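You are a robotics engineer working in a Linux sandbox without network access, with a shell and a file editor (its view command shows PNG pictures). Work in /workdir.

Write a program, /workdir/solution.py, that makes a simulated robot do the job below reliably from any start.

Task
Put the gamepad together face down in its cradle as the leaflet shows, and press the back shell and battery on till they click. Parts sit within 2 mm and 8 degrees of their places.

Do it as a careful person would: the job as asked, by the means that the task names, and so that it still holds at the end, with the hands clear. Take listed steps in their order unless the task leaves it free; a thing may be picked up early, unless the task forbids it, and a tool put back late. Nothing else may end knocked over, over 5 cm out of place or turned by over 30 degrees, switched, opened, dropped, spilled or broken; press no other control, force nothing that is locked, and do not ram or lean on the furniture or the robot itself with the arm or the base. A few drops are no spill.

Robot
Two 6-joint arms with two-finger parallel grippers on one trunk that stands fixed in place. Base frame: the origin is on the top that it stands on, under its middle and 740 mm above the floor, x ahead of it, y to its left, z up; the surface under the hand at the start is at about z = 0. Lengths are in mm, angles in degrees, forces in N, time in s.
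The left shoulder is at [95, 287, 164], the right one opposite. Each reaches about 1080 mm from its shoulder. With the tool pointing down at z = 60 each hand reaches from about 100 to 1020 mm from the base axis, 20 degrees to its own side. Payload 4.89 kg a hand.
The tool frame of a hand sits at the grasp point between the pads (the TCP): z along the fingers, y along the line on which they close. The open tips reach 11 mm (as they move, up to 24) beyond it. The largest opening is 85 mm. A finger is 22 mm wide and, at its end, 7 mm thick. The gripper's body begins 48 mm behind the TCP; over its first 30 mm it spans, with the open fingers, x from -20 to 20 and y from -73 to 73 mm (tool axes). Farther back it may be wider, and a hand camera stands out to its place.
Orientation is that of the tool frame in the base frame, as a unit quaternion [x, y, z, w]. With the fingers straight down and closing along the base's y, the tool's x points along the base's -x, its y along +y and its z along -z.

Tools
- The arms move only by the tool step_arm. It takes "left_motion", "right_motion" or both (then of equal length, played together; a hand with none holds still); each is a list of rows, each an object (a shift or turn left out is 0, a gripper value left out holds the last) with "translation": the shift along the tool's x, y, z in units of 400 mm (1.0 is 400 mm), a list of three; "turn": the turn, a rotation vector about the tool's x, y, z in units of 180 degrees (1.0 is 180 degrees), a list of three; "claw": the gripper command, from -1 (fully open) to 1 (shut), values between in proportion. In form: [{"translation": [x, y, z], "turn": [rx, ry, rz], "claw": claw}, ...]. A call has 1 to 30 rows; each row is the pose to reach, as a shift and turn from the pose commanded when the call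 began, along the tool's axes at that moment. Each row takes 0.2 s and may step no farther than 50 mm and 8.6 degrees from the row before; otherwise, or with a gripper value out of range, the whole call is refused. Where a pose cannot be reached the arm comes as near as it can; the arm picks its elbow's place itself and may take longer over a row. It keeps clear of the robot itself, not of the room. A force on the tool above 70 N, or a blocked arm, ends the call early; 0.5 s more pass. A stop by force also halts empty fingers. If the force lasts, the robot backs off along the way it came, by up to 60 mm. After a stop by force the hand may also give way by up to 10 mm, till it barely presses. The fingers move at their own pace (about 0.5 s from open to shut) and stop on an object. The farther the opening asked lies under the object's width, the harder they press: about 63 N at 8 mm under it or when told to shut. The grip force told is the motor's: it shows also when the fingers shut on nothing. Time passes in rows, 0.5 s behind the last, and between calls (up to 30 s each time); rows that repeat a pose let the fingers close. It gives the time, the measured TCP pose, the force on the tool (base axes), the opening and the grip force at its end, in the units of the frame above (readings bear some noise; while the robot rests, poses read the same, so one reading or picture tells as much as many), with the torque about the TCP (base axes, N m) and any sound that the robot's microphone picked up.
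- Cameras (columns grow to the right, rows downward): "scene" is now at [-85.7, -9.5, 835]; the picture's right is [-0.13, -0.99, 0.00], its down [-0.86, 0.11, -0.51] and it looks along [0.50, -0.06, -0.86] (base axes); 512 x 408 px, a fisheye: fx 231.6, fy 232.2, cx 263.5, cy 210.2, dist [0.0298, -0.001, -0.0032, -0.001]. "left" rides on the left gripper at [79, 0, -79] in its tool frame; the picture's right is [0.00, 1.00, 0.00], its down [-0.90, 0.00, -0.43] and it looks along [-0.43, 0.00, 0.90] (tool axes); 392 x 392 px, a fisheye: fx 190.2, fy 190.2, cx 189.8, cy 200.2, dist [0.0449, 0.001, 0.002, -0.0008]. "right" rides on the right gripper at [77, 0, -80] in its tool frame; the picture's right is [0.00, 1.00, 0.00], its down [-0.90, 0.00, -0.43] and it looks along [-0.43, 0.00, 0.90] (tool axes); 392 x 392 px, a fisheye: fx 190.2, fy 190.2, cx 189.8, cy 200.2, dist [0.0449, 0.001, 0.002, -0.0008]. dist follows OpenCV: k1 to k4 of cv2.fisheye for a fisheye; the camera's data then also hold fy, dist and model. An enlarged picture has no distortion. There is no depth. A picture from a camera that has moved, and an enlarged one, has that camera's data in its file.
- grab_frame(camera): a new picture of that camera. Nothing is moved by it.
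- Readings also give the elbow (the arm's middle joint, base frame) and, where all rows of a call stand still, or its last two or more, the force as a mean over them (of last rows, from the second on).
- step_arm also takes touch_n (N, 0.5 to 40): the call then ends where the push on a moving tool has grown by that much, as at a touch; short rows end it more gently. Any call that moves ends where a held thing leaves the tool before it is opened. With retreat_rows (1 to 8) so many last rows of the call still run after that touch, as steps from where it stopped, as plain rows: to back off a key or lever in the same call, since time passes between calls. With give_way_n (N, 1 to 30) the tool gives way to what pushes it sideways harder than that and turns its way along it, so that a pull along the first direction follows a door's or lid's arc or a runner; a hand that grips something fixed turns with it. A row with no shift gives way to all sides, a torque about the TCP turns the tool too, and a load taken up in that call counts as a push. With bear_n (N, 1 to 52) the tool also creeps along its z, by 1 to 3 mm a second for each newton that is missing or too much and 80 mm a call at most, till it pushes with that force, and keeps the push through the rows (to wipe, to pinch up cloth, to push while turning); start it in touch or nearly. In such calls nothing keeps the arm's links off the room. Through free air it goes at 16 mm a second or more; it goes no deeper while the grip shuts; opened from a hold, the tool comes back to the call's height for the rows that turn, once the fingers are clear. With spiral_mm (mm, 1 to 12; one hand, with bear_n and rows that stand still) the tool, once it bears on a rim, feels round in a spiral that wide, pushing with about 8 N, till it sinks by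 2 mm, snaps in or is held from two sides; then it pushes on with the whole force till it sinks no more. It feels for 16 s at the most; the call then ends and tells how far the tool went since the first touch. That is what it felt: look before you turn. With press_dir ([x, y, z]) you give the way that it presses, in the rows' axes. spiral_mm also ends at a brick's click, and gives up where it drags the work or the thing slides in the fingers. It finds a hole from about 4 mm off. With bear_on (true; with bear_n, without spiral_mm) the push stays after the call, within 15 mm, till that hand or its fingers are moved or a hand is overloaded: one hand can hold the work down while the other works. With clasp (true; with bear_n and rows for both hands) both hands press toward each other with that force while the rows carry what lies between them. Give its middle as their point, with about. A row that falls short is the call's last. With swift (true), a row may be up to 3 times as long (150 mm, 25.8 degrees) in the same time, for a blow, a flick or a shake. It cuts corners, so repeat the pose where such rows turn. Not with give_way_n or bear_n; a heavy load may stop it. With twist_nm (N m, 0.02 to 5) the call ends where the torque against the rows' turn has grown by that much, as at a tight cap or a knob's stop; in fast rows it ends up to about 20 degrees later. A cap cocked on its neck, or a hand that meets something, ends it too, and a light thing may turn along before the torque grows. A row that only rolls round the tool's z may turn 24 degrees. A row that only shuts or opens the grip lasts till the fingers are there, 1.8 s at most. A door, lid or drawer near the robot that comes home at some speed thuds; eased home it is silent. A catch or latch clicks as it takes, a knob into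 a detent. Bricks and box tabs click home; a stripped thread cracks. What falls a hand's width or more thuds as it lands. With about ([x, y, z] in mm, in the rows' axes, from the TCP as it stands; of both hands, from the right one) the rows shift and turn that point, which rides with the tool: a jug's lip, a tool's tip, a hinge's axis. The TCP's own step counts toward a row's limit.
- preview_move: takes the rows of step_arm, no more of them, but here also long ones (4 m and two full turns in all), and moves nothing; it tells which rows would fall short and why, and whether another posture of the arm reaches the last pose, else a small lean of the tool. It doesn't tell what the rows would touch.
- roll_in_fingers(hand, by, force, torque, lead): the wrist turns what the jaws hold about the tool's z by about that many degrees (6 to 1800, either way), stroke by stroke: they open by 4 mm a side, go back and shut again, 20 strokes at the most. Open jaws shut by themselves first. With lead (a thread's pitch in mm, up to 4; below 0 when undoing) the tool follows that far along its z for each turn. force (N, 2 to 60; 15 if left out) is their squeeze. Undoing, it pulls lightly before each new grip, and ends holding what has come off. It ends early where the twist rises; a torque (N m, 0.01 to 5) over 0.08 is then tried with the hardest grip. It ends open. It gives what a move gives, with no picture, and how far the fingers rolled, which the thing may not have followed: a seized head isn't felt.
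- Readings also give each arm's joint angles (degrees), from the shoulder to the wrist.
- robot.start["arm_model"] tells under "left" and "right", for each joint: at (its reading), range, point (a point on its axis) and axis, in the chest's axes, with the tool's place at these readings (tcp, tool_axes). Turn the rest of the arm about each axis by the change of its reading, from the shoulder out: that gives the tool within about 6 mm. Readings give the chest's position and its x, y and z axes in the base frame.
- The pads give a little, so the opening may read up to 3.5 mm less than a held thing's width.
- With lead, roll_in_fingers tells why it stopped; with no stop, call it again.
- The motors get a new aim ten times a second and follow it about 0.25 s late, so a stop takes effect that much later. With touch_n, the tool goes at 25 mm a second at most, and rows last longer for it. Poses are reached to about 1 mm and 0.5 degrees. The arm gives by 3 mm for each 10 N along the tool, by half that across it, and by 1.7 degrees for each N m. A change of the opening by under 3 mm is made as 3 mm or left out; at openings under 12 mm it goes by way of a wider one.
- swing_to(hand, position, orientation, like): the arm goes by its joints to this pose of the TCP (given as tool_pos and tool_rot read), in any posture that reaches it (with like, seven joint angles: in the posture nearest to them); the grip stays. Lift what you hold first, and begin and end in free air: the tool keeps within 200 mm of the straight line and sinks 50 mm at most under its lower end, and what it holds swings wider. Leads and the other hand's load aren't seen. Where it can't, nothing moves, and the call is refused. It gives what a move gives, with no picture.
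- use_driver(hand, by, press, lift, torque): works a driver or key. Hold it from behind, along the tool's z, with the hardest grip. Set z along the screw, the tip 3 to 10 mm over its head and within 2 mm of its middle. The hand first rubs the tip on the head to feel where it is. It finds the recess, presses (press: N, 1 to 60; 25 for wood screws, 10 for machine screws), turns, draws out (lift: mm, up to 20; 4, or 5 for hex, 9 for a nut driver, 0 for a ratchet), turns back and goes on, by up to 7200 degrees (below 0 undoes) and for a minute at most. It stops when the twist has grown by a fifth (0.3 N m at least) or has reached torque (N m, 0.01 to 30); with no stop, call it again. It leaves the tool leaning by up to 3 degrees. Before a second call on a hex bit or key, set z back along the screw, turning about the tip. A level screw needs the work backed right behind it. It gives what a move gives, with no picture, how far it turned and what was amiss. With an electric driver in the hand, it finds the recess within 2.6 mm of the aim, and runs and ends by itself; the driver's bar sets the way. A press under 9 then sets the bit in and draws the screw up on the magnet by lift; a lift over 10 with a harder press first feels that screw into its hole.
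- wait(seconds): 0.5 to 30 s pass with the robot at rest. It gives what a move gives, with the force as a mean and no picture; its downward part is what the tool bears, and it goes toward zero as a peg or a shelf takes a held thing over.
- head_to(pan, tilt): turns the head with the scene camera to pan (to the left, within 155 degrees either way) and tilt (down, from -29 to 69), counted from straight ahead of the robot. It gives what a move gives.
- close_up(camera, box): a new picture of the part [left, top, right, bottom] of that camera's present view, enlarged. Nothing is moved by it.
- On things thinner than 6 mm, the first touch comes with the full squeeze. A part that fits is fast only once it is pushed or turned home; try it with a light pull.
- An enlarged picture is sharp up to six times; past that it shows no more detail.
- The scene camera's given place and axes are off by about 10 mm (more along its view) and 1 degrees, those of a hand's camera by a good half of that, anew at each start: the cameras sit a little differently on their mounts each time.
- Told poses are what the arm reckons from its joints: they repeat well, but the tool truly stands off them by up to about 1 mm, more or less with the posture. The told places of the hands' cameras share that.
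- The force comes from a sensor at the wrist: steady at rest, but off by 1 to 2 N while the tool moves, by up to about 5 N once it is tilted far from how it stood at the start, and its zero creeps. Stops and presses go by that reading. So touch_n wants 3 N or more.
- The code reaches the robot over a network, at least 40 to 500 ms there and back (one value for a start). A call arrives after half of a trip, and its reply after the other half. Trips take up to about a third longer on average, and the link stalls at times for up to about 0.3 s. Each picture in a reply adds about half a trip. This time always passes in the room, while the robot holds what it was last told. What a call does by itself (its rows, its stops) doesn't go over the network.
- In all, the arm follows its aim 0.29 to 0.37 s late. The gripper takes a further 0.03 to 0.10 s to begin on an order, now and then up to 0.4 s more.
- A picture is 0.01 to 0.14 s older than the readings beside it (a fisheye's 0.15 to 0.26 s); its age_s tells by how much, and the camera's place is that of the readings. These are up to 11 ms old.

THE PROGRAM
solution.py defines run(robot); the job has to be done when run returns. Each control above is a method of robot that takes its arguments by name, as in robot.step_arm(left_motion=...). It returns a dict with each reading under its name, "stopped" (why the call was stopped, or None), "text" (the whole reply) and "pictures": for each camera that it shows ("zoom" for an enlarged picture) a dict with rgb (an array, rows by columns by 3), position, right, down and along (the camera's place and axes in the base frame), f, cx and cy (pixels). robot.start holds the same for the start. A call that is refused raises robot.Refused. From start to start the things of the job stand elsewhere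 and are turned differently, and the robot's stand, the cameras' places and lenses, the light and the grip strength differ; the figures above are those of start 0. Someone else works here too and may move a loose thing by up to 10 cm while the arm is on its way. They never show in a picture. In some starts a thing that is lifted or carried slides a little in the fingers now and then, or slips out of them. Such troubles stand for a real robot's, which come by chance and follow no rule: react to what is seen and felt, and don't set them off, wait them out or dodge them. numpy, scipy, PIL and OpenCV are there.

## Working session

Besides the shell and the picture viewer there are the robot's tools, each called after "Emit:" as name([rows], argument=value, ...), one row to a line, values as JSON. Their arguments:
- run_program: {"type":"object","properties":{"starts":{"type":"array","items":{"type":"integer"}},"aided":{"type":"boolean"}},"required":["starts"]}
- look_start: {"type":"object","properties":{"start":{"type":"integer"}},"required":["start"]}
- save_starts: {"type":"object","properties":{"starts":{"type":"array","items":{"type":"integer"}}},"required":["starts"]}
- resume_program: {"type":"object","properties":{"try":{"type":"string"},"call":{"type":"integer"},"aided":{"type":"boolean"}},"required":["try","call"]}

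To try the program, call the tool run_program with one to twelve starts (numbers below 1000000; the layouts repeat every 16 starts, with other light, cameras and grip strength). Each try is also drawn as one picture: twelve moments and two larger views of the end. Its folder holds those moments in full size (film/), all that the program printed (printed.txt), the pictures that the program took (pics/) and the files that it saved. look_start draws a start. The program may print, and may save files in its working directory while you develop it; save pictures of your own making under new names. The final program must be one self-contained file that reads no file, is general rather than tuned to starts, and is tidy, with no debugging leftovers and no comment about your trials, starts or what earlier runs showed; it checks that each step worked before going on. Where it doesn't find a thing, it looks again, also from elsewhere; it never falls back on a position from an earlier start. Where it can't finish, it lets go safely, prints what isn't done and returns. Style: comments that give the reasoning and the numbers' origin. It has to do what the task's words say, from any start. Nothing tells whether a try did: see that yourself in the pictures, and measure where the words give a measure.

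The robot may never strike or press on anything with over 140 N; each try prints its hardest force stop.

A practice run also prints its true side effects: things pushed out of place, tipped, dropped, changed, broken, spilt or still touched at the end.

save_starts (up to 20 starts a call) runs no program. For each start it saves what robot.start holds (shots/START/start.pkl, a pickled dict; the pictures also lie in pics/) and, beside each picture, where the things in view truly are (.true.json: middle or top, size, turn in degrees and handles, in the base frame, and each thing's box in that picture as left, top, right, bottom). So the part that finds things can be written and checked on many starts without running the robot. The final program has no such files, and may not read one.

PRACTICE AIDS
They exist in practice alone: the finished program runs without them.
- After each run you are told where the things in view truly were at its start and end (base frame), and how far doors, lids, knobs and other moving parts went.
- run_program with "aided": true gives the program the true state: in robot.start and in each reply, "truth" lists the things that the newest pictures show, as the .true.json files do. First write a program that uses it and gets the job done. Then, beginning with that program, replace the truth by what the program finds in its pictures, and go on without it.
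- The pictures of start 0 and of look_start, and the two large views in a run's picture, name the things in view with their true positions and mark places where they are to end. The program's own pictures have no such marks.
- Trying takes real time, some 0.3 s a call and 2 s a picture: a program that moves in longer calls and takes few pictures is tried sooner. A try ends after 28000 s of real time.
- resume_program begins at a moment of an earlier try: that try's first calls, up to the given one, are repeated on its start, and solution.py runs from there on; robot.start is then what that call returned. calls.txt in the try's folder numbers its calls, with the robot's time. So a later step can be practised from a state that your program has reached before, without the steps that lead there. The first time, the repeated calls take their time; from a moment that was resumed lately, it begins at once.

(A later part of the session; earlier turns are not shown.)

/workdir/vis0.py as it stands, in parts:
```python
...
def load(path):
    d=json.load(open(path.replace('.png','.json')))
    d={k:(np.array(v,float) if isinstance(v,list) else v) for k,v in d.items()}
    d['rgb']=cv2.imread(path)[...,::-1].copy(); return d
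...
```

```bash
cd /workdir; cat src/f_grasp.py; cat src/b_parts.py
```

```text
# ---------------------------------------------------------------------------
# Choosing a grip that suits both where a part lies and where it is to go.
# Costs only rank the choices: 1 is about a millimetre less room, or a grip that is that much shallower.
# ---------------------------------------------------------------------------

PICK_GAPE = 7.0      # how much wider than the part the fingers come down on it: it is seen to within 2 mm
RELEASE_GAPE = 3.5   # how much wider they open in the narrow shell: just over the gripper's least change of 3 mm
STANDOFF = 40.0      # from this far back along the fingers the hand looks once more and goes in
MAX_LEAN = 72.0      # beyond this lean the hand's back would meet the table


def box_skin(low, high, spacing):
    axes = [np.linspace(a, b, int(np.ceil((b - a) / spacing)) + 1) for a, b in zip(low, high)]
    points = np.stack(np.meshgrid(*axes), -1).reshape(-1, 3)
    return points[((points == low) | (points == high)).any(1)]


@functools.lru_cache(maxsize=None)
def hand_skin(narrow, wide):
    """Points on the hand while its opening goes from narrow to wide: dense on the finger tips."""
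    points = [box_skin(low, high, 14) for low, high in BODY_BOXES]
    for opening in (narrow, wide):
        for low, high in finger_boxes(opening):
            points.append(box_skin(low, high, 7 if high[2] > -40 else 12))
            if high[2] > 0:
                points.append(box_skin(np.r_[low[:2], high[2] - 4], high, 2))
    return np.vstack(points)


class Grasp:
    """A way to hold a part: the tool's pose in the part's frame."""

    def __init__(self, T, width, cost=0.0, rough=False):
        self.T, self.width, self.cost, self.rough = T, width, cost, rough


def grasps_of(kind, angles):
    """Grips at each of the part's pinches, with the hand turned by these angles about the line of closing."""
    sides = (0, 180) if kind.spins % 2 else (0,)
    for pinch, angle, side in itertools.product(kind.pinches, angles, sides):
        height = np.ptp(pinch.patch[:, 2])
        # Only a finger's corner gets a hold on a stub that is less than 3 mm high.
        if pinch.stub and height < 3 and abs(angle) < 15:
            continue
        R = rot(Y, angle) @ rot(Z, side) @ DOWN
        patch, tip = pinch.patch @ R, tip_depth(pinch.width - 1)
        wider = apply(inv(pinch.frame), kind.solid.points)
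        wider = wider[np.abs(wider[:, 1]) > pinch.width / 2 + 0.6] @ R
        depths, clearance = ([height + 0.4], -0.7) if pinch.stub else (kind.depths, 0.8)
        for depth, offset in itertools.product(depths, pinch.offsets):
            origin = np.array([patch[:, 0].mean() + offset, 0, patch[:, 2].min() + depth - tip])
            spots = patch - origin
            held = spots[(np.abs(spots[:, 0]) < 10) & (spots[:, 2] <= tip)]
            in_the_way = (np.abs(wider[:, 0] - origin[0]) < 12) & (wider[:, 2] - origin[2] < tip + clearance)
            if len(held) < 9 or np.ptp(held, axis=0).max() < 1.5 or in_the_way.any():
                continue
            # A deep hold in the pads' middle is the surest.
            cost = pinch.cost + 9 / min(depth, 7) + 0.05 * offset ** 2 + 0.2 * (1 - len(held) / len(patch))
            yield Grasp(pinch.frame @ pose(R @ origin, R), pinch.width, cost)


def rough_grasps(kind, T):
    """Grips on whatever stands out of a part as it lies at T. The squeeze may turn it, so they only serve to move it.

    The pads are 22 mm wide, and hold well within 8 mm of their middle.
    """
    middle = apply(T, kind.solid.middle)
    points = apply(T, kind.solid.points) - middle
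    tilts = [rot(Y, pitch) for pitch in (0, -20, 20, -40, 40, -55)] + [rot(X, roll) for roll in (-28, -14, 14, 28)]
    for yaw, tilt in itertools.product(range(0, 360, 15), tilts):
        R = tool_rotation(yaw) @ tilt
        x, y, z = (points @ R).T
        for offset, depth in itertools.product((0, -3, 3, -6, 6), (3.5, 5, 7, 9, 11.5)):
            tip = z[np.abs(x - offset) < 11].min() + depth
            between, shallower = ((np.abs(x - offset) < 11) & (z < tip - less) for less in (0, 1.5))
            width = np.ptp(y[between])
            # A wedge would be squeezed out downward, and contacts at a pad's edge or askew would spin it out.
            sides = [np.c_[x, z][between & (np.abs(y - end) < 0.5) & (np.abs(x - offset) < 8)]
                     for end in (y[between].min(), y[between].max())]
            if width < 3.5 or np.ptp(y[shallower]) < width - 1.2 or not all(map(len, sides)):
                continue
            askew = np.linalg.norm(sides[0][:, None] - sides[1], axis=2).min() / width
            hold = tip - max(side[:, 1].min() for side in sides)
            if askew < 0.5:
                origin = [offset, y[between].min() + width / 2, tip - tip_depth(width - 1)]
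                aside = max(np.abs(side[:, 0] - offset).min() for side in sides)
                cost = 9 / np.clip(hold, 1, 7) + 6 * askew + 0.05 * aside ** 2
                yield Grasp(inv(T) @ pose(middle + R @ origin, R), round(width), cost, rough=True)


def leans(poses):
    """How far the fingers lean from straight down in each of these tool poses."""
    return np.degrees(np.arccos(np.clip(-poses[:, 2, 2], -1, 1)))


def lifts(ground, tools, width):
    """How far over these poses the tool has to stay for the opening fingers to touch nothing."""
    return np.maximum(0.5 - ground.gaps(tools, hand_skin(width, width + RELEASE_GAPE)), 0)


class Goal:
    """Poses that a part may be put in, the ground there, and how far over them the part may be let go."""

    def __init__(self, poses, terrain, drop, costs=0.0):
        self.poses, self.drop, self.costs = np.array(poses), drop, np.broadcast_to(costs, len(poses))
        self.tight, self.roomy = terrain.widened(0.5), terrain.widened(1.5)

    def options(self, grasp):
        """The tool's poses that put the part there in this grip, with their costs, the cheapest first."""
        tools = self.poses @ grasp.T
        k = np.nonzero(leans(tools) < MAX_LEAN)[0]
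        needed = lifts(self.tight, tools[k], grasp.width)
        k, needed = k[needed <= self.drop], needed[needed <= self.drop]
        ample = np.minimum(lifts(self.roomy, tools[k], grasp.width), 8)
        costs = self.costs[k] + 0.07 * leans(tools[k]) + 0.25 * (needed + ample)
        return [(costs[n], tools[k[n]]) for n in np.argsort(costs)]


class Transfer:
    """A grip, the tool's pose for taking the part with the room under the fingers there, and those for putting it."""

    def __init__(self, cost, grasp, take, room, puts):
        self.cost, self.grasp, self.take, self.room, self.puts = cost, grasp, take, room, puts


def transfers(kind, sighting, terrain, goal, present, rough=False):
    """The ways to bring the part to the goal in one grip, the best first."""
    places = np.array([sighting.T @ S for S in kind.symmetries[:1 if rough else None]])
    # Known things stand to within the arm's 1 mm, whereas clutter is only roughly seen.
    hard, soft = terrain.widened(1.5), terrain.raised(sighting.clutter).widened(3.0)
    level = tilt_of(sighting.T) < 5 and all(min(tilt_of(T), 180 - tilt_of(T)) < 5 for T in goal.poses)
    found = []
    angles = (0, -8, 8, -16, 16, -26, 26) if level else range(-180, 180, 10)
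    for grasp in rough_grasps(kind, sighting.T) if rough else grasps_of(kind, angles):
        tools = places @ grasp.T
        # The line of closing has to be near level for both fingers to clear the ground.
        tools = tools[(leans(tools) < MAX_LEAN) & (np.abs(tools[:, 2, 1]) < 0.6)]
        skin = hand_skin(grasp.width, grasp.width + PICK_GAPE)
        if not len(tools) or leans(goal.poses @ grasp.T).min() >= MAX_LEAN:
            continue
        rooms = hard.gaps(tools, skin)
        tools, rooms = tools[rooms > -0.3], rooms[rooms > -0.3]
        puts = goal.options(grasp) if len(tools) else []
        for tool, room, gap in zip(tools, rooms, soft.gaps(tools, skin) if puts else ()):
            turn = np.linalg.norm(rotvec(tool[:3, :3] @ present[:3, :3].T))
            # Grips in which the fingers may graze the ground come after all others.
            cost = (grasp.cost + puts[0][0] + 0.04 * leans(tool[None])[0] + np.clip(2 - gap, 0, 5) + turn / 600
                    + 10 * (room < 0.8))
            found.append(Transfer(cost, grasp, tool, room, [T for _, T in puts]))
    return sorted(found, key=lambda transfer: transfer.cost)


def rolled(*angles):
    """The attitudes of a part that is turned about its y by these angles, either way."""
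    return [rot(Y, sign * angle) for angle in angles for sign in ((1, -1) if angle else (1,))]


def roomier(kind, sighting, terrain):
    """The least shift and turn about its middle that gives the fingers room to take the part from above; else None."""
    T, solid = sighting.T, kind.solid
    middle, width, closing = apply(T, solid.middle), kind.pinches[0].width, (T @ kind.pinches[0].frame)[:3, 1]
    tips = apply(T, solid.corners)[:, 2].max() - 6
    grip = pose(np.r_[middle[:2], tips + tip_depth(width)], tool_rotation(heading(closing) - 90))
    fingers = hand_skin(width, width + PICK_GAPE)
    fingers, core = fingers[fingers[:, 2] > -75], solid.middle + 0.85 * (solid.corners - solid.middle)
    moves = sorted((np.r_[shift, 0, 0, turn] for shift in grid_of(28, 4) for turn in range(-90, 91, 15)),
                   key=lambda move: np.linalg.norm(move[:3]) + abs(move[5]) / 5)
    terrain = terrain.raised(sighting.clutter)
    for margin in (7.0, 4.0):
        ground = terrain.widened(margin)
        for move in moves:
            if np.linalg.norm(move[:3]) >= 4 and ground.gaps(nudged(grip, middle, move)[None], fingers)[0] > 0:
                if terrain.gaps(np.array(dragged(T, middle, move)), core).min() > -1:
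                    return move
    return None


def dragged(T, pivot, move):
    """The poses of a drag: the shift comes first, to make room for the turn."""
    return [nudged(T, pivot, np.r_[move[:3] * min(1, 2.5 * k), move[3:] * k]) for k in np.linspace(0, 1, 19)[1:]]


# ---------------------------------------------------------------------------
# The hand's shape
# ---------------------------------------------------------------------------

def tip_depth(opening):
    """How far the finger tips reach beyond the TCP.

    They swing on links 57 mm long, from the robot's 11 mm when open to its 24 mm when shut.
    """
    return np.sqrt(57.15 ** 2 - (opening / 2 - 5.3) ** 2) - 32.3


def finger_boxes(opening):
    """Boxes (low and high corner in tool axes) round the two pads, their backings, links and knuckles.

    The pads' 22 by 7 mm and the knuckles' span are the robot's data; the rest is sized from pictures of the hand.
    """
    tip, half = tip_depth(opening), opening / 2
    boxes = []
    for low, high in (((-11, half, tip - 38), (11, half + 7.5, tip)),
                      ((-7.5, half + 7.5, tip - 38), (7.5, half + 14.5, tip - 6)),
                      ((-19, min(half + 2, 12), -60), (19, half + 35, tip - 36)),
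                      ((-20, 0, -90), (20, 64.5 + opening / 10, -46))):
        boxes += [(np.array(low), np.array(high)),
                  (np.array([low[0], -high[1], low[2]]), np.array([high[0], -low[1], high[2]]))]
    return boxes


# The gripper's body, the box on its back and the camera's housing.
BODY_BOXES = [(np.array(low), np.array(high)) for low, high in (
    ((-42, -45, -200), (42, 45, -76)), ((-64, -24, -128), (-40, 24, -76)), ((68, -20, -118), (107, 20, -76)))]


# ---------------------------------------------------------------------------
# The kit. Its sizes are measured, to a few tenths of a millimetre, from enlarged pictures of the parts.
# Each part's frame is as it lies in the cradle: x toward the shoulder keys, y to the left, z = 0 under it.
# ---------------------------------------------------------------------------

ROUND_OF_FOUR = np.array([(12.5, 0), (-12.5, 0), (0, 12.5), (0, -12.5)])    # the coloured buttons, and a pad's domes
PAD_THICKNESS = 2.9    # of a contact pad without its domes
BOARD_TOP = 10.0       # the kit board's thickness
CRADLE_FLOOR = 8.0     # over the kit board, as is
CRADLE_LEDGE = 13.0    # the ledge on which the face shell lies


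def shell_outline(grow=0.0):
    return mirrored(np.vstack([arc(25, 62, 14 + grow, 0, 90), arc(-3, 62, 14 + grow, 90, 110),
                               arc(-15, 52, 24 + grow, 78, 248), arc(-26.9, 20.6, 9.9 - grow, 68, 0)]))


def face_shell():
    holes = [circle(6 + dx, 48 + dy, 6) for dx, dy in ROUND_OF_FOUR]
    home = [circle(18, 0, 6), rectangle(-5.6, -0.4, 3.7, 14.3), rectangle(-5.6, -0.4, -14.3, -3.7)]
    plus = [cross(6, -48, 24.6, 8.6)]
    wall = np.vstack([[[39, 54.5]], shell_outline(), [[39, -54.5], [37, -54.5]], shell_outline(-2)[::-1], [[37, 54.5]]])
    # The floor, the wall with its gaps for the shoulder keys, the bosses round the holes, and two hooks.
    prisms = [(shell_outline(), 0, 2.5, holes + home + plus),
              (wall, 2.5, 10.2), (rectangle(37, 39, -25, 25), 2.5, 10.2),
              (circle(6, 48, 21), 2.5, 5.4, holes), (rectangle(-12, 28, -19, 19), 2.5, 5.4, home),
              (circle(6, -48, 17), 2.5, 5.4, plus),
              (rectangle(35.2, 36.7, -5, 5), 2.5, 14), (rectangle(-14.7, -13.2, -5, 5), 2.5, 14)]
    # On each side: a motor's ring, the circuit board's post and pin, a key's rib, a hook, and a pad's four pins.
    for s in (1, -1):
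        prisms += [(circle(-26.3, 52.8 * s, 9.2), 2.5, 8, [circle(-26.3, 52.8 * s, 8)]),
                   (circle(18, 15 * s, 3.5), 5, 15), (circle(18, 15 * s, 1.7), 15, 20),
                   (rectangle(29, 30.6, 40 * s - 10, 40 * s + 10), 2.5, 8),
                   (rectangle(7, 17, 73 * s - 0.75, 73 * s + 0.75), 2.5, 14)]
        prisms += [(circle(6 + dx, 48 * s + dy, 1.6), 2.5, 14.5) for dx in (14.2, -14.2) for dy in (14.2, -14.2)]
    return Solid(prisms, 1.5, 0.4)


def cradle():
    pocket = shell_outline(0.5)
    pocket = pocket[pocket[:, 1] > 28]
    cheek = np.vstack([[[39.5, 58], [48, 58]], arc(40, 78, 8, 0, 90), arc(-40, 78, 8, 90, 180), [[-48, 28]],
                       pocket[::-1]])
    return Solid([(rectangle(-51.8, 51.8, -89.8, 89.8), 0, 7.6),
                  (rectangle(-48, 48, -86, 86, 8), 7.6, CRADLE_LEDGE, [shell_outline(-4)]),
                  (cheek, CRADLE_LEDGE, 19), ((cheek * [1, -1])[::-1], CRADLE_LEDGE, 19)], 1.5, 0.5)


def back_shell():
    battery_well = (rectangle(-7, 31, -31, 31, 1.5), 14, 18, [rectangle(-4.5, 28.5, -28.5, 28.5)])
    return Solid([(shell_outline(), 0, 14), battery_well], 1.5, 0.4)


def circuit_board():
    chips = [(rectangle(-2.5, 10.5, -45, -27), 1.6, 4), (rectangle(-13.5, -2.5, -5.5, 5.5), 1.6, 2.8)]
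    plugs = [(rectangle(-17.5, -12.5, y - 4.5, y + 4.5), 1.6, 5) for y in (50, -50)]
    holes = [circle(10, y, 2.25) for y in (15, -15)]
    return Solid([(rectangle(-20, 20, -66, 66, 6), 0, 1.6, holes)] + chips + plugs, 1.0, 0.3)


def contact_pad():
    quarter = np.vstack([arc(0, 0, 21, -37, 37), arc(14.2, 14.2, 2.75, -30, -240)])
    outline = np.vstack([quarter @ rot(Z, 90 * k)[:2, :2].T for k in range(4)])
    # Of the four domes, only the black pills on top have clear edges.
    return Solid([(outline, 0, PAD_THICKNESS)] + [(circle(x, y, 2.7), 4.2, 4.7) for x, y in ROUND_OF_FOUR], 0.8, 0.25)


def battery():
    return Solid([(rectangle(-16, 16, -28, 28, 2), 0, 14)], 1.0, 0.4, fillet=2.2)


def button():
    return Solid([(circle(0, 0, 4.7), 0, 0.9), (circle(0, 0, 5.8), 0.9, 8), (circle(0, 0, 7.03), 8, 13)], 0.8)


def motor():
    return Solid([(circle(0, 0, 6.4), 0, 1), (circle(0, 0, 7.53), 1, 13), (circle(0, 0, 6.02), 13, 18)], 0.8)


def cross_key():
    return Solid([(cross(0, 0, 22.6, 6.6), 0, 0.6), (cross(0, 0, 24, 7.9), 0.6, 8), (circle(0, 0, 14.5), 8, 11.5),
                  (circle(0, 0, 2.5), 12.6, 12.9)], 0.8)


def menu_strip():
    return Solid([(rectangle(-2, 2, 4.1, 13.9), 0, 7.9), (rectangle(-2, 2, -13.9, -4.1), 0, 7.9),
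                  (rectangle(-6, 6, -15.95, 15.95), 7.9, 12)], 0.8, fillet=0.5)


def shoulder_key():
    flange, key = rectangle(-5.75, -0.65, -17.9, 17.9), rectangle(-0.65, 5.75, -14, 14)
    return Solid([(flange, 0, 9.9), (key, 0, 9.9)], 0.8, fillet=0.8)


class Pinch:
    """Two opposite faces to grip: the frame's y runs between them, and they span x and z in that frame.

    offsets: how far beside the pads' middle they may be held.
    cost: ranks them behind the part's widest and flattest faces, which hold it best.
    stub: whether they are so low that the finger tips have to stand on the part beside them.
    """

    def __init__(self, width, x, z, frame=np.eye(4), offsets=(0, -2.5, 2.5, -5, 5, -7.5, 7.5), cost=0.0, stub=False):
        self.width, self.frame, self.offsets, self.cost, self.stub = width, frame, offsets, cost, stub
        self.patch = np.array([[a, 0, b] for a in np.linspace(*x, 9) for b in np.linspace(*z, 9)])


class Kind:
    """What a part looks like, how it can lie, how it can be gripped and how it goes in.

    colours: ranges of hue, saturation and value (against the table's white).
    spins: in how many turns about its z it is the same.
    rolls: the turns about its y in which it rests.
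    depths: how far the finger tips may reach past the top of the faces that they grip.
    entry: how far over its seat it first meets its hole, pins or walls.
    drop: how far over its seat it may be let go, with those already guiding it.
    squeeze: how far under its width the fingers are told to close: the robot gives 20 N at 1 mm and 63 N at 8.
    top: the point at which it is pressed; proud: how far over its seat it may rest until it has clicked.
    stand: the height of the bars or the post on which it is laid out.
    berth: how much more room the fingers keep while they hold it.
    """

    def __init__(self, name, solid, colours, spins, rolls, pinches, depths, entry, drop, squeeze=3.0,
                 top=None, proud=0.0, stand=0.0, berth=0.0):
        self.name, self.solid, self.colours, self.spins, self.rolls = name, solid, colours, spins, rolls
        self.pinches, self.depths, self.entry, self.drop, self.squeeze = pinches, depths, entry, drop, squeeze
        self.top, self.proud = (0, 0, solid.high[2]) if top is None else top, proud
        self.stand, self.berth, self.small = stand, berth, solid.radius < 25
        self.symmetries = [flat(0, 0, 0, 360 * k / spins) for k in range(spins)]

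    def attitudes(self, roll, leaning=False):
        """Rotations in which it may lie with that roll: on a flat top, or leaning on something.

        The steps between them move its rim by no more than a fit can draw in.
        """
        yaws = np.arange(0, 360 if roll % 180 else 360 / self.spins, 12 if self.small else 5)
        leans = [rot(bearing(azimuth, 90), 20 if self.small else 9) for azimuth in range(0, 360, 60)]
        return [lean @ rot(Z, yaw) @ rot(Y, roll) for lean in (leans if leaning else [np.eye(3)]) for yaw in yaws]

    def nearest(self, T, like):
        """Of the poses that look the same as T, the one that is turned most like the given one."""
        if self.spins == ROUND:
            return pose(T[:3, 3], turn_onto(like[:3, 2], T[:3, 2]) @ like[:3, :3])
        return max((T @ S for S in self.symmetries), key=lambda U: np.trace(U[:3, :3].T @ like[:3, :3]))

    def plain(self, T):
        """The pose without what a fit cannot tell of a round part: its spin, and a tilt under 5 degrees."""
        if self.spins != ROUND:
            return T
        return pose(T[:3, 3], rot(Z, heading(T[:3, 2])) @ rot(Y, tilt_of(T)) if tilt_of(T) > 5 else None)


ROUND = 24    # a round part's spins: grips on it are tried every 15 degrees
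ACROSS = flat(0, 0, 0, 90)

# The colours are those that the leaflet shows, widened for shade and glare and to half way to their neighbours.
PALE, GREEN, BRASS = (0, 360, 0, 0.2, 0.55, 9), (105, 165, 0.1, 1, 0.05, 9), (30, 62, 0.45, 1, 0.12, 9)
GREYS = [(0, 360, 0, 0.11, 0, 0.75), (180, 340, 0, 0.3, 0, 0.85)]    # bluish against the warm white, and never green
BUTTON_COLOURS = {'green': (112, 136, 0.5, 1, 0.15, 9), 'white': PALE, 'orange': (12, 35, 0.45, 1, 0.2, 9),
                  'blue': (205, 240, 0.4, 1, 0.12, 9), 'pink': (300, 355, 0.12, 0.65, 0.2, 9)}

BOARD = Solid([(rectangle(-130, 130, -300, 300), 0, BOARD_TOP)], 10.0, 2.0)
# The grey bars, posts and frame that are fixed on the kit board for parts to lie on.
STANDS = Solid([(rectangle(55, 95, y - half, y + half), BOARD_TOP, 16) for y, half in ((137, 3), (205, 7), (273, 3))]
               + [(rectangle(-44, 4, y - 3, y + 3), BOARD_TOP, 20) for y in (-242, -158)]
               + [(circle(-92, y, 12), BOARD_TOP, 19) for y in (-200, -135)]
               + [(rectangle(-18, -2, 180, 220), BOARD_TOP, 15)], 5.0, 1.0)
CRADLE = cradle()
BUTTON = button()
BUTTONS = {colour: Kind(colour + ' button', BUTTON, [ranges], ROUND, (0, 80, 180),
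                        [Pinch(14, (0, 0), (8, 13)), Pinch(11.6, (0, 0), (0.9, 7.5), cost=3.0)],
                        depths=(3, 4, 5.5, 7), entry=8.0, drop=8.0)
           for colour, ranges in BUTTON_COLOURS.items()}
STRIP = Kind('menu strip', menu_strip(), GREYS, 2, (0, 62, 180),
             [Pinch(32, (-5.5, 5.5), (8.2, 11.8)), Pinch(12, (-10, 10), (8.2, 11.8), ACROSS, (0,), 2.0),
              Pinch(27.8, (-1.5, 1.5), (0.5, 7.5), cost=3.0)],
             depths=(3, 4, 6, 9), entry=7.9, drop=6.5)
CROSS = Kind('cross key', cross_key(), GREYS, 4, (0, 70, 174),
             [Pinch(29, (0, 0), (8, 11.5), flat(0, 0, 0, turn), (0, -3, 3, -6, 6), abs(turn) / 60)
              for turn in range(-30, 46, 15)]
             + [Pinch(24, (-3.5, 3.5), (0.6, 7.5), cost=3.0)],
             depths=(3, 4, 6), entry=8.0, drop=6.5)
MOTOR = Kind('motor', motor(), [BRASS, (0, 360, 0, 0.2, 0, 9)], ROUND, (0, 90, 180),
             [Pinch(15, (0, 0), (1, 13))], depths=(3.5, 5, 7, 9), entry=5.5, drop=3.0)
KEY = Kind('shoulder key', shoulder_key(), [(348, 12, 0.35, 1, 0.12, 9)], 1, (0, 90, 270),
           [Pinch(36, (-5.3, -1.1), (0.4, 9.6)), Pinch(11.5, (-10, 10), (0.4, 9.6), ACROSS, (0,), 1.0),
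            Pinch(10, (-5, 5), (-10, 10), pose((0, 0, 5), rot(X, 90)), (0,), 3.0),
            Pinch(28, (-0.2, 5.3), (0.4, 9.6), cost=1.0)],
           depths=(3, 4, 6), entry=7.7, drop=4.0)
# A squeezed rubber pad jumps when a finger knocks against something, hence its berth.
PAD = Kind('contact pad', contact_pad(), [(0, 360, 0, 0.2, 0.3, 9)], 4, (0,),
           [Pinch(42, (0, 0), (0, PAD_THICKNESS), flat(0, 0, 0, turn), (0, -3, 3, -6, 6, -8.5, 8.5), abs(turn) / 30)
            for turn in range(-20, 21, 10)],
           depths=(2.5, 3.3, 4), entry=4.1, drop=7.2, squeeze=3.5, stand=9.0, berth=1.5)
# The tips' round edges ride over a board that lies flat, so it is then taken by a plug or its chip.
CIRCUIT = Kind('circuit board', circuit_board(), [(255, 295, 0.35, 1, 0.15, 9)], 1, (0,),
               [Pinch(40, (-3, 3), (0, 1.6), flat(0, y, 0, 90), (0,), abs(y) / 30) for y in (0, -18, 18)]
               + [Pinch(5, (-4.5, 4.5), (1.6, 5), flat(-15, y, 0, 90), (0, -7.5, 7.5), 3.0, stub=True)
                  for y in (50, -50)]
               + [Pinch(13, (-9, 9), (1.6, 4), flat(4, -36, 0, 90), (-3.5, 3.5), 4.0, stub=True)],
               depths=(2.5, 3.5, 4.5), entry=5.0, drop=2.5, top=(6, 0, 1.6), stand=10.0)
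# The shells are taken by the waist, where the cradle leaves room for the fingers.
FACE = Kind('face shell', face_shell(), [PALE], 1, (0,), [Pinch(56, (-3, 3), (0, 10), flat(11, 0, 0, 90), (0,))],
            depths=(5.5, 7), entry=6.0, drop=1.0, squeeze=5.0, top=(0, 0, 5.4), stand=6.0)
BACK = Kind('back shell', back_shell(), [PALE], 1, (0,), [Pinch(56, (-3, 3), (0, 14), flat(11, 0, 0, 90), (0,))],
            depths=(7, 10), entry=6.0, drop=4.0, squeeze=5.0, top=(12, 0, 14), proud=2.0)
BATTERY = Kind('battery', battery(), GREYS, 2, (0, 90),
               [Pinch(32, (-5, 5), (1, 13), ACROSS, (0, -7, 7)), Pinch(56, (-5, 5), (1, 13), offsets=(0,), cost=2.0)],
               depths=(5, 7), entry=4.5, drop=2.5, squeeze=5.0, proud=2.0)
```

```bash
cd /workdir; ls runs | tr '\n' ' ' | cut -c1-3000; echo; ls runs/062* | head -40; cat sheet.py; cat brief.sh; cat from.sh; cat t_from.py; cat src/aa_debug.py; cat build.sh final.sh
```

```text
002_start2 003_start2 004_start2 005_start2 006_start2 007_start2 008_start3 009_start0 009_start1 009_start11 009_start12 009_start15 009_start4 009_start5 009_start6 010_start4 011_start0 012_start2 013_start0 014_start0 015_start0 016_start0 017_start0 018_start1 019_start1 020_start1 021_start0 022_start0 022_start1 022_start4 022_start6 023_start0 024_start0 024_start7 024_start8 024_start9 025_start8 026_start0 026_start10 026_start13 026_start7 026_start8 026_start9 027_start0 027_start10 027_start13 027_start7 027_start8 027_start9 028_start0 029_start0 030_start0 031_start0 031_start9 032_start0 032_start1 032_start2 032_start7 032_start8 032_start9 033_start9 034_start9 035_start9 036_start11 036_start12 036_start3 036_start4 036_start5 036_start6 037_start3 038_start4 039_start4 040_start4 041_start16 041_start17 041_start18 041_start19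 041_start20 041_start22 041_start23 041_start24 041_start25 041_start26 041_start28 041_start29 042_start32 042_start33 042_start36 042_start40 045_start33 045_start52 045_start59 045_start70 046_start33 046_start52 046_start70 046_start75 047_start52 047_start70 047_start75 048_start33 048_start52 048_start70 048_start75 049_start70 050_start17 051_start17 052_start1007 052_start1008 052_start20003 052_start2001 052_start300004 052_start30006 052_start4005 052_start50008 052_start600010 052_start7003 052_start80013 052_start900014 053_start100005 053_start12011 053_start210002 053_start320007 053_start3215 053_start430009 053_start446 053_start540012 053_start650001 053_start760006 053_start870000 053_start980004 054_start446 055_start446 056_start446 057_start160000 057_start48007 058_start160000 059_start160000 060_start160000 061_start160000 062_start112008 062_start128010 062_start144013 062_start176001 062_start192002 062_start208004 062_start224005 062_start240006 062_start256009 062_start272011 062_start64015 062_start96003 063_start256009 064_start256009 065_start256009 066_start256009 067_start256009 068_start256009 069_start256009 070_start256009 071_start256009 072_start256009 073_start256009 074_start256009 075_start112008 076_start112008 077_start112008 078_start112008 079_start112008 080_start112008 081_start112008 082_start112008 083_start256009 084_start112008 

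runs/062_start112008:
calls.txt
film
film.png
pics
printed.txt
solution.py

runs/062_start128010:
calls.txt
film
film.png
pics
printed.txt
solution.py

runs/062_start144013:
calls.txt
film
film.png
pics
printed.txt
solution.py

runs/062_start176001:
calls.txt
film
film.png
pics
printed.txt
solution.py

runs/062_start192002:
calls.txt
film
film.png
pics
printed.txt
solution.py

import cv2,numpy as np,glob,sys,os
def sheet(d,names,out='a',cols=4,size=392):
    ims=[]
    for n in names:
        f=glob.glob('%s/pics/%03d_*.png'%(d,n))[0]
        im=cv2.resize(cv2.imread(f),(size,size),interpolation=cv2.INTER_AREA); cv2.putText(im,str(n),(3,13),0,.45,(0,255,255),1); ims.append(im)
    ims+=[ims[0]*0]*(-len(ims)%cols)
    cv2.imwrite('v/%s.png'%out,np.vstack([np.hstack(ims[i:i+cols]) for i in range(0,len(ims),cols)]))
def nums(d): return sorted({int(os.path.basename(f).split('_')[0]) for f in glob.glob(d+'/pics/*.png')})
if __name__=='__main__':
    d=glob.glob('runs/%s'%sys.argv[1].replace(':','_start'))[0]
    a,b=int(sys.argv[2]),int(sys.argv[3]); ns=[n for n in nums(d) if a<=n<=b]
    if len(sys.argv)>6 and sys.argv[6]=='pairs': ns=[n for n in ns if n-1 in ns]
    print(ns); sheet(d,ns,'a',int(sys.argv[4]),int(sys.argv[5]))
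#!/bin/bash
# brief.sh RUN START FROM TO
sed -n "/===== $3/,/===== $4/p" runs/0$1_start$2/log.txt | grep -v "share\b.*sunk\|begin\|gamepad \|again\| down \|closed\| held " | sed 's/^\[ *[0-9]*\] //; s/support/s/; s/inside/i/; s/ score / /; s/examine [a-z]* [a-z]* /ex /; s/stopped in row.*/TOUCH/; s/refused/r/' | cut -c1-120
#!/bin/bash
# from.sh RUN:START STEP : program that goes on at that step, with the calibration of that run (for resume_program)
cd /workdir; (sed '/^def run/,$d' src/z_run.py; echo "FROM = $2"; python3 - "$1" <<'P'
exec(open('dev.py').read())
import sys
f=K(sys.argv[1],int(os.path.basename(sorted(glob.glob(rundir(sys.argv[1])+'/k*_both.pkl'))[0])[1:4]))[0]
print('def find_cradle(rig): return np.array(%r)'%f.bench.cradle.tolist())
print('def calibrate(arm,T):\n    arm.correction=np.array(%r); arm.white[:]=%r; return T'%(f.arm.correction.tolist(),f.arm.white.tolist()))
print('def table_white(p): return np.array(%r)'%f.arm.white.tolist())
P
cat ${3:-t_from.py}) > /tmp/tf.py; ./build.sh /tmp/tf.py


def run(robot):
    np.set_printoptions(suppress=True, precision=2); note('start')
    g = robot.grab_frame(camera='right')['pictures']['right']; robot.start['pictures'] = {'left': g, 'right': g}
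    rig, fitter, done = Rig(robot), None, FROM
    try:
        fitter = Fitter(rig)
        fitter.bench.fitted = [(k.solid, s) for k, s in STEPS[:done]]
        for kind, seat in STEPS[done:]:
            if kind in (PAD, CIRCUIT, BACK) and kind is not STEPS[done - 1][0]:
                fitter.refit_strays(STEPS[:done])
            fitter.fit(kind, seat)
            done += 1
        print('The gamepad is put together; the back shell and the battery have clicked.')
    except MISHAPS as trouble:
        print('Stopped: %s. Not done: %s.' % (trouble, ', '.join(kind.name for kind, _ in STEPS[done:])))
    try:
        if fitter:
            fitter.let_go_safely()
        rig.right.withdraw()
    except MISHAPS as trouble:
        print('The hand could not withdraw: %s.' % trouble)
    note('END', rig.reading['t'])


import traceback as _tb, time as _time, pickle as _pickle, hashlib as _hashlib
_T0 = _time.time()
def note(*a):
    with open('log.txt', 'a') as f: print('[%4d]' % (_time.time() - _T0), *a, file=f)
def shown(T): return '%s y%.1f t%.1f' % (np.round(T[:3, 3], 2).tolist(), heading(T[:3, 0]), tilt_of(T))
def _names():
    g = globals()
    names = {id(v): k for k, v in g.items() if isinstance(v, (type, Solid, Kind)) and getattr(v, '__module__', None) == Solid.__module__}
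    names.update({id(v.solid): k + '.solid' for k, v in g.items() if isinstance(v, Kind)})
    names.update({id(v): 'BUTTONS[%r]' % k for k, v in BUTTONS.items()})
    names.update({id(v): 'Bench.' + k for k, v in vars(Bench).items() if isinstance(v, Solid)})
    return names
class _Keeper(_pickle.Pickler):
    def persistent_id(self, o):
        if id(o) in self.names: return ('name', self.names[id(o)])
        if isinstance(o, Rig): return ('name', 'None')
        if isinstance(o, Overhead): return ('over', o.source, o.low, len(o.rgb))
        if isinstance(o, Picture): return ('pic', _hashlib.md5(o.rgb.tobytes()).hexdigest(), o.camera, o.f, o.centre, o.dist, o.tool, o.opening, o.white)
        if isinstance(o, dict) and 'rgb' in o: return ('name', 'None')
_KEPT = [0]
def keep(tag, *things):
    _KEPT[0] += 1
    with open('k%03d_%s.pkl' % (_KEPT[0], tag), 'wb') as f:
        k = _Keeper(f); k.names = _names(); k.dump(things)
    print('       kept', _KEPT[0], tag) if False else None
#!/bin/bash
# build.sh [test file]: src parts + test run() -> solution.py ; without argument uses src/z_run.py
cd /workdir; export LC_ALL=C
if [ -n "$1" ]; then cat src/[a-y]*_*.py "$@" > solution.py; else cat src/[a-z]*_*.py > solution.py; fi
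python3 -m py_compile solution.py
#!/bin/bash
# final.sh: solution.py without the debugging lines
cd /workdir; export LC_ALL=C
cat $(ls src/[a-z]*_*.py | grep -v aa_debug) | grep -v '^ *\(note\|keep\)(\|#D$' > solution.py
python3 -m py_compile solution.py; grep -n "note(\|keep(\|_tb\|shown(" solution.py
```

```bash
cd /workdir; cat runs/062_start96003/printed.txt; tail -130 runs/062_start96003/calls.txt | cut -c1-130 | awk 'NR%3==0'; ls runs/062_start96003/pics | tail -40 | grep png | tr '\n' ' '
```

```text
cross key: as the cross key sits in the fingers, they have no room at its seat
circuit board: the circuit board does not go in
Stopped: there is no place to set the circuit board down. Not done: circuit board, back shell, battery.
812 1308.0 s close_up
815 1312.4 s swing_to
818 1317.0 s step_arm
821 1320.8 s step_arm
824 1325.6 s step_arm
827 1330.1 s step_arm
830 1334.0 s swing_to
833 1338.8 s step_arm
836 1342.7 s step_arm
839 1348.2 s step_arm
842 1349.6 s close_up
845 1354.3 s swing_to
848 1359.2 s step_arm
851 1363.1 s step_arm
854 1368.1 s step_arm
857 1372.6 s step_arm
860 1376.5 s swing_to
863 1381.3 s step_arm
866 1385.2 s step_arm
869 1390.0 s step_arm
872 1394.5 s step_arm
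875 1398.5 s swing_to
878 1403.4 s step_arm
881 1406.7 s close_up
884 1410.3 s step_arm
887 1414.6 s step_arm
890 1418.5 s swing_to
893 1423.4 s step_arm
896 1427.3 s step_arm
899 1432.0 s step_arm
902 1436.5 s step_arm
905 1440.4 s swing_to
908 1445.3 s step_arm
911 1449.2 s step_arm
914 1454.0 s step_arm
917 1458.6 s step_arm
920 1462.5 s swing_to
923 1467.3 s step_arm
926 1471.2 s step_arm
929 1476.9 s step_arm
932 1478.4 s close_up
935 1486.7 s step_arm
938 1491.3 s preview_move
820_zoom.png 824_zoom.png 831_zoom.png 832_zoom.png 840_zoom.png 841_zoom.png 844_zoom.png 845_zoom.png 848_zoom.png 851_zoom.png 855_zoom.png 859_zoom.png 866_zoom.png 867_zoom.png 897_zoom.png 898_zoom.png 937_zoom.png 938_zoom.png 988_zoom.png 989_zoom.png 
```

```bash
cd /workdir; cat runs/062_start144013/printed.txt; wc -l runs/062_start144013/calls.txt; ls runs/062_start144013/pics | grep png | tail -150 | tr '\n' ' ' | sed 's/_zoom.png//g'
```

```text
cross key: as the cross key sits in the fingers, they have no room at its seat
shoulder key: the shoulder key is no longer where it was seen
Stopped: the shoulder key is not to be found. Not done: shoulder key, contact pad, contact pad, circuit board, back shell, battery.
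703 runs/062_start144013/calls.txt
023 026 030 033 042 046 049 058 067 077 081 085 088 092 096 099 104 112 113 123 124 127 131 134 139 148 149 158 159 163 166 169 178 181 184 189 198 199 207 208 212 215 218 223 230 231 240 241 244 247 251 255 264 265 274 275 278 281 284 289 296 297 306 307 310 315 318 322 325 328 332 340 341 349 350 353 357 360 364 368 386 389 392 397 401 406 407 416 417 420 423 426 431 438 439 447 448 451 454 457 462 469 470 478 479 482 485 489 494 501 502 511 512 530 533 536 540 561 564 568 571 574 577 600 603 606 609 612 615 639 642 645 648 651 659 662 665 673 676 679 682 706 709 712 715 718 721 744 747 750 
```

```bash
cd /workdir; python3 sheet.py 062:96003 840 990 4 392
```

```text
[840, 841, 844, 845, 848, 851, 855, 859, 866, 867, 897, 898, 937, 938, 988, 989]
```

View /workdir/v/a.png

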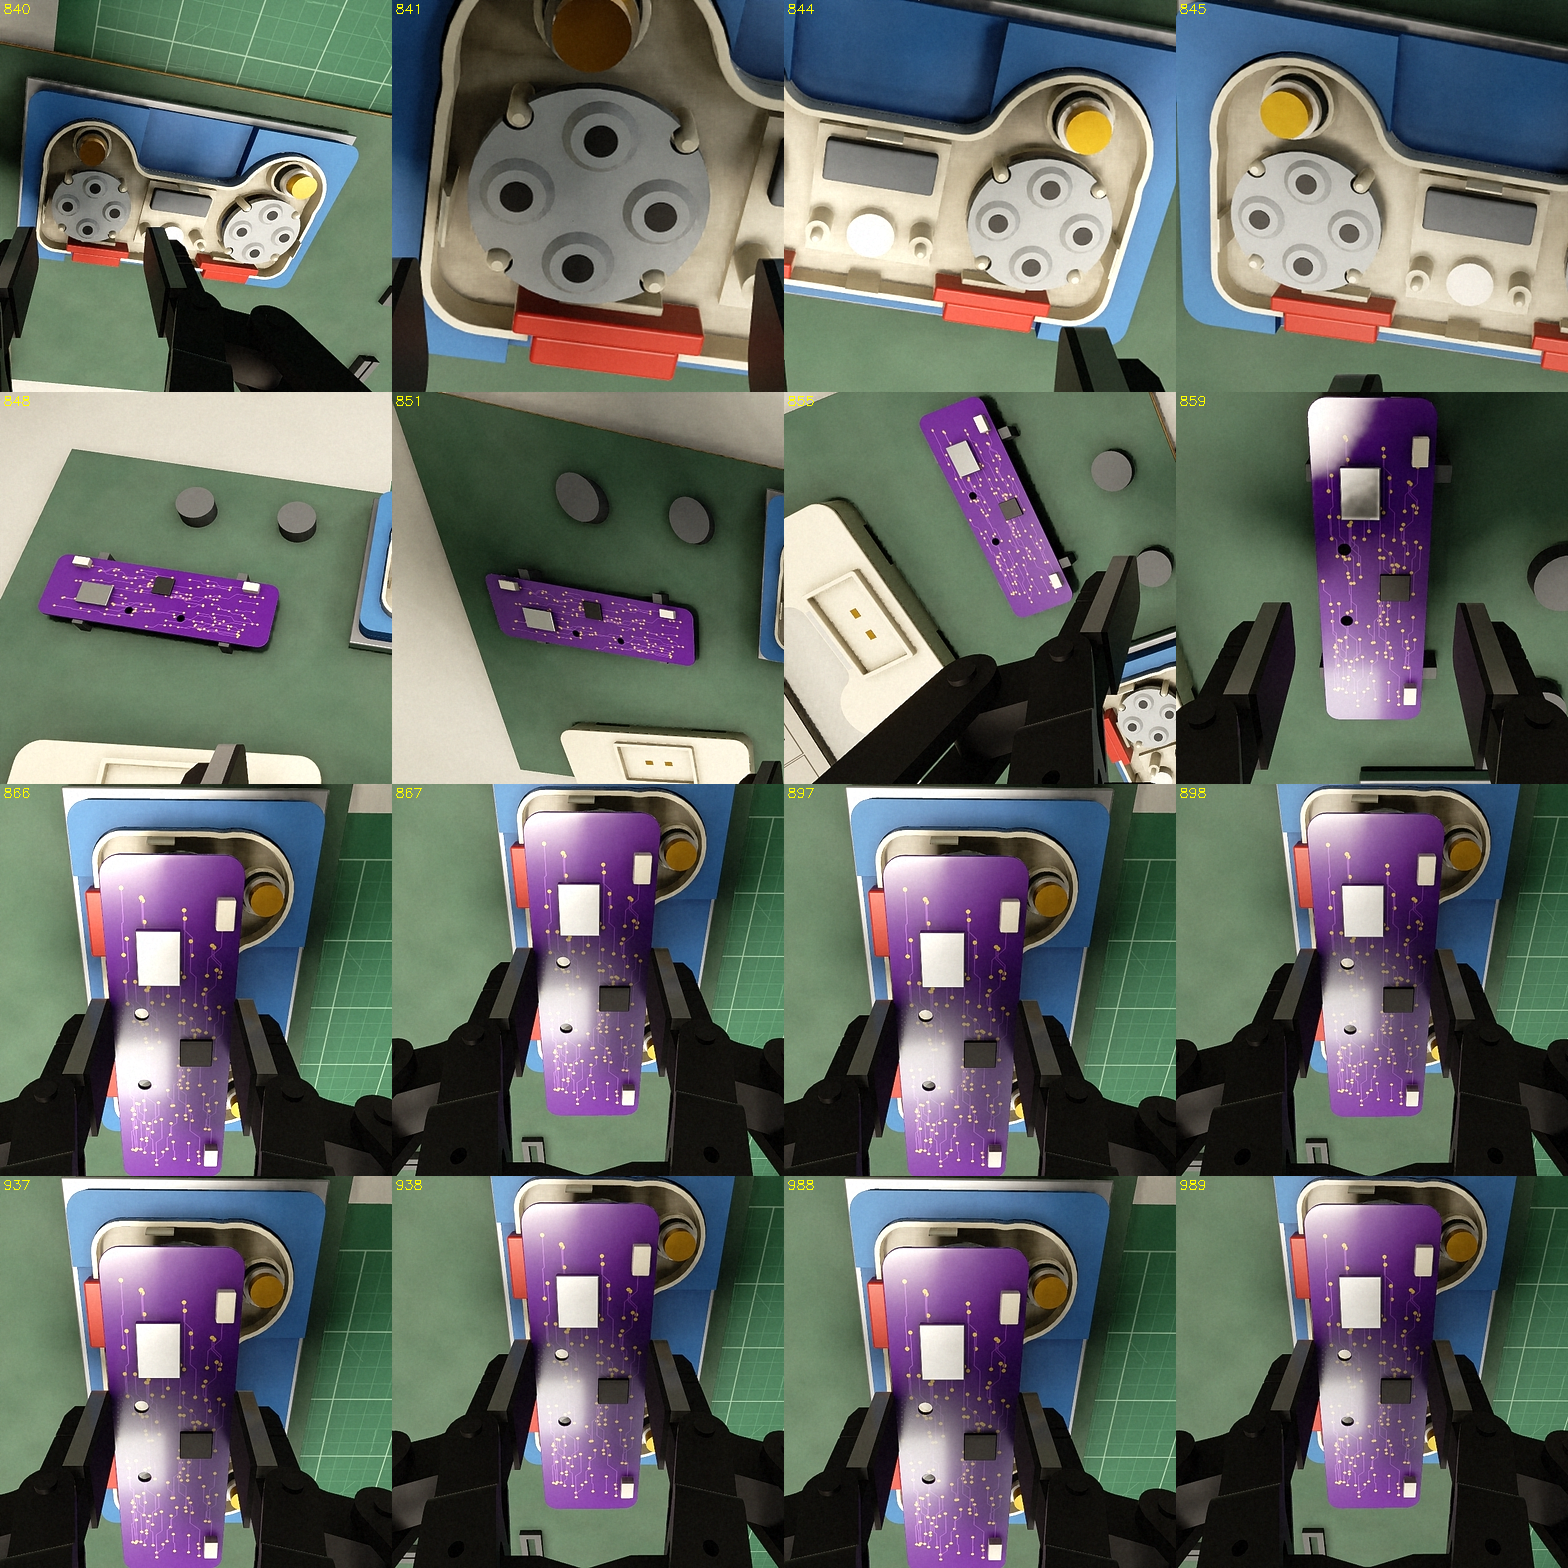

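```bash
cd /workdir; python3 sheet.py 062:144013 482 682 6 260; python3 - <<'P'
import json,glob
for n in (482,485,489,494,501,502,511,512,530,533,536,540,561,564,568,571,574,577,659,662,665):
    d=json.load(open(glob.glob('/workdir/runs/062_start144013/pics/%03d_*.json'%n)[0])); print(n,[round(v) for v in d['position']],[round(v,2) for v in d['along']])
P
```

```text
[482, 485, 489, 494, 501, 502, 511, 512, 530, 533, 536, 540, 561, 564, 568, 571, 574, 577, 600, 603, 606, 609, 612, 615, 639, 642, 645, 648, 651, 659, 662, 665, 673, 676, 679, 682]
482 [168, 11, 170] [-0.46, 0.46, -0.76]
485 [140, 141, 169] [-0.42, 0.11, -0.9]
489 [-14, 108, 169] [0.31, 0.31, -0.9]
494 [149, 123, 135] [-0.42, -0.36, -0.83]
501 [383, 32, 148] [-0.55, -0.0, -0.83]
502 [383, 32, 148] [-0.55, -0.0, -0.83]
511 [387, 30, 150] [-0.59, 0.01, -0.8]
512 [387, 30, 150] [-0.59, 0.01, -0.8]
530 [78, 262, 170] [0.37, 0.21, -0.9]
533 [203, 216, 170] [0.37, 0.21, -0.9]
536 [270, 331, 169] [-0.22, 0.37, -0.9]
540 [245, 316, 148] [-0.43, -0.01, -0.9]
561 [80, 264, 169] [0.37, 0.23, -0.9]
564 [204, 216, 169] [0.37, 0.23, -0.9]
568 [271, 331, 169] [-0.23, 0.36, -0.9]
571 [235, -292, 318] [-0.01, 0.43, -0.9]
574 [410, -109, 318] [-0.01, 0.43, -0.9]
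577 [235, 168, 319] [-0.01, 0.43, -0.9]
659 [345, 359, 319] [0.07, -0.04, -1.0]
662 [95, 105, 320] [-0.38, 0.2, -0.9]
665 [96, 129, 320] [-0.16, 0.09, -0.98]
```

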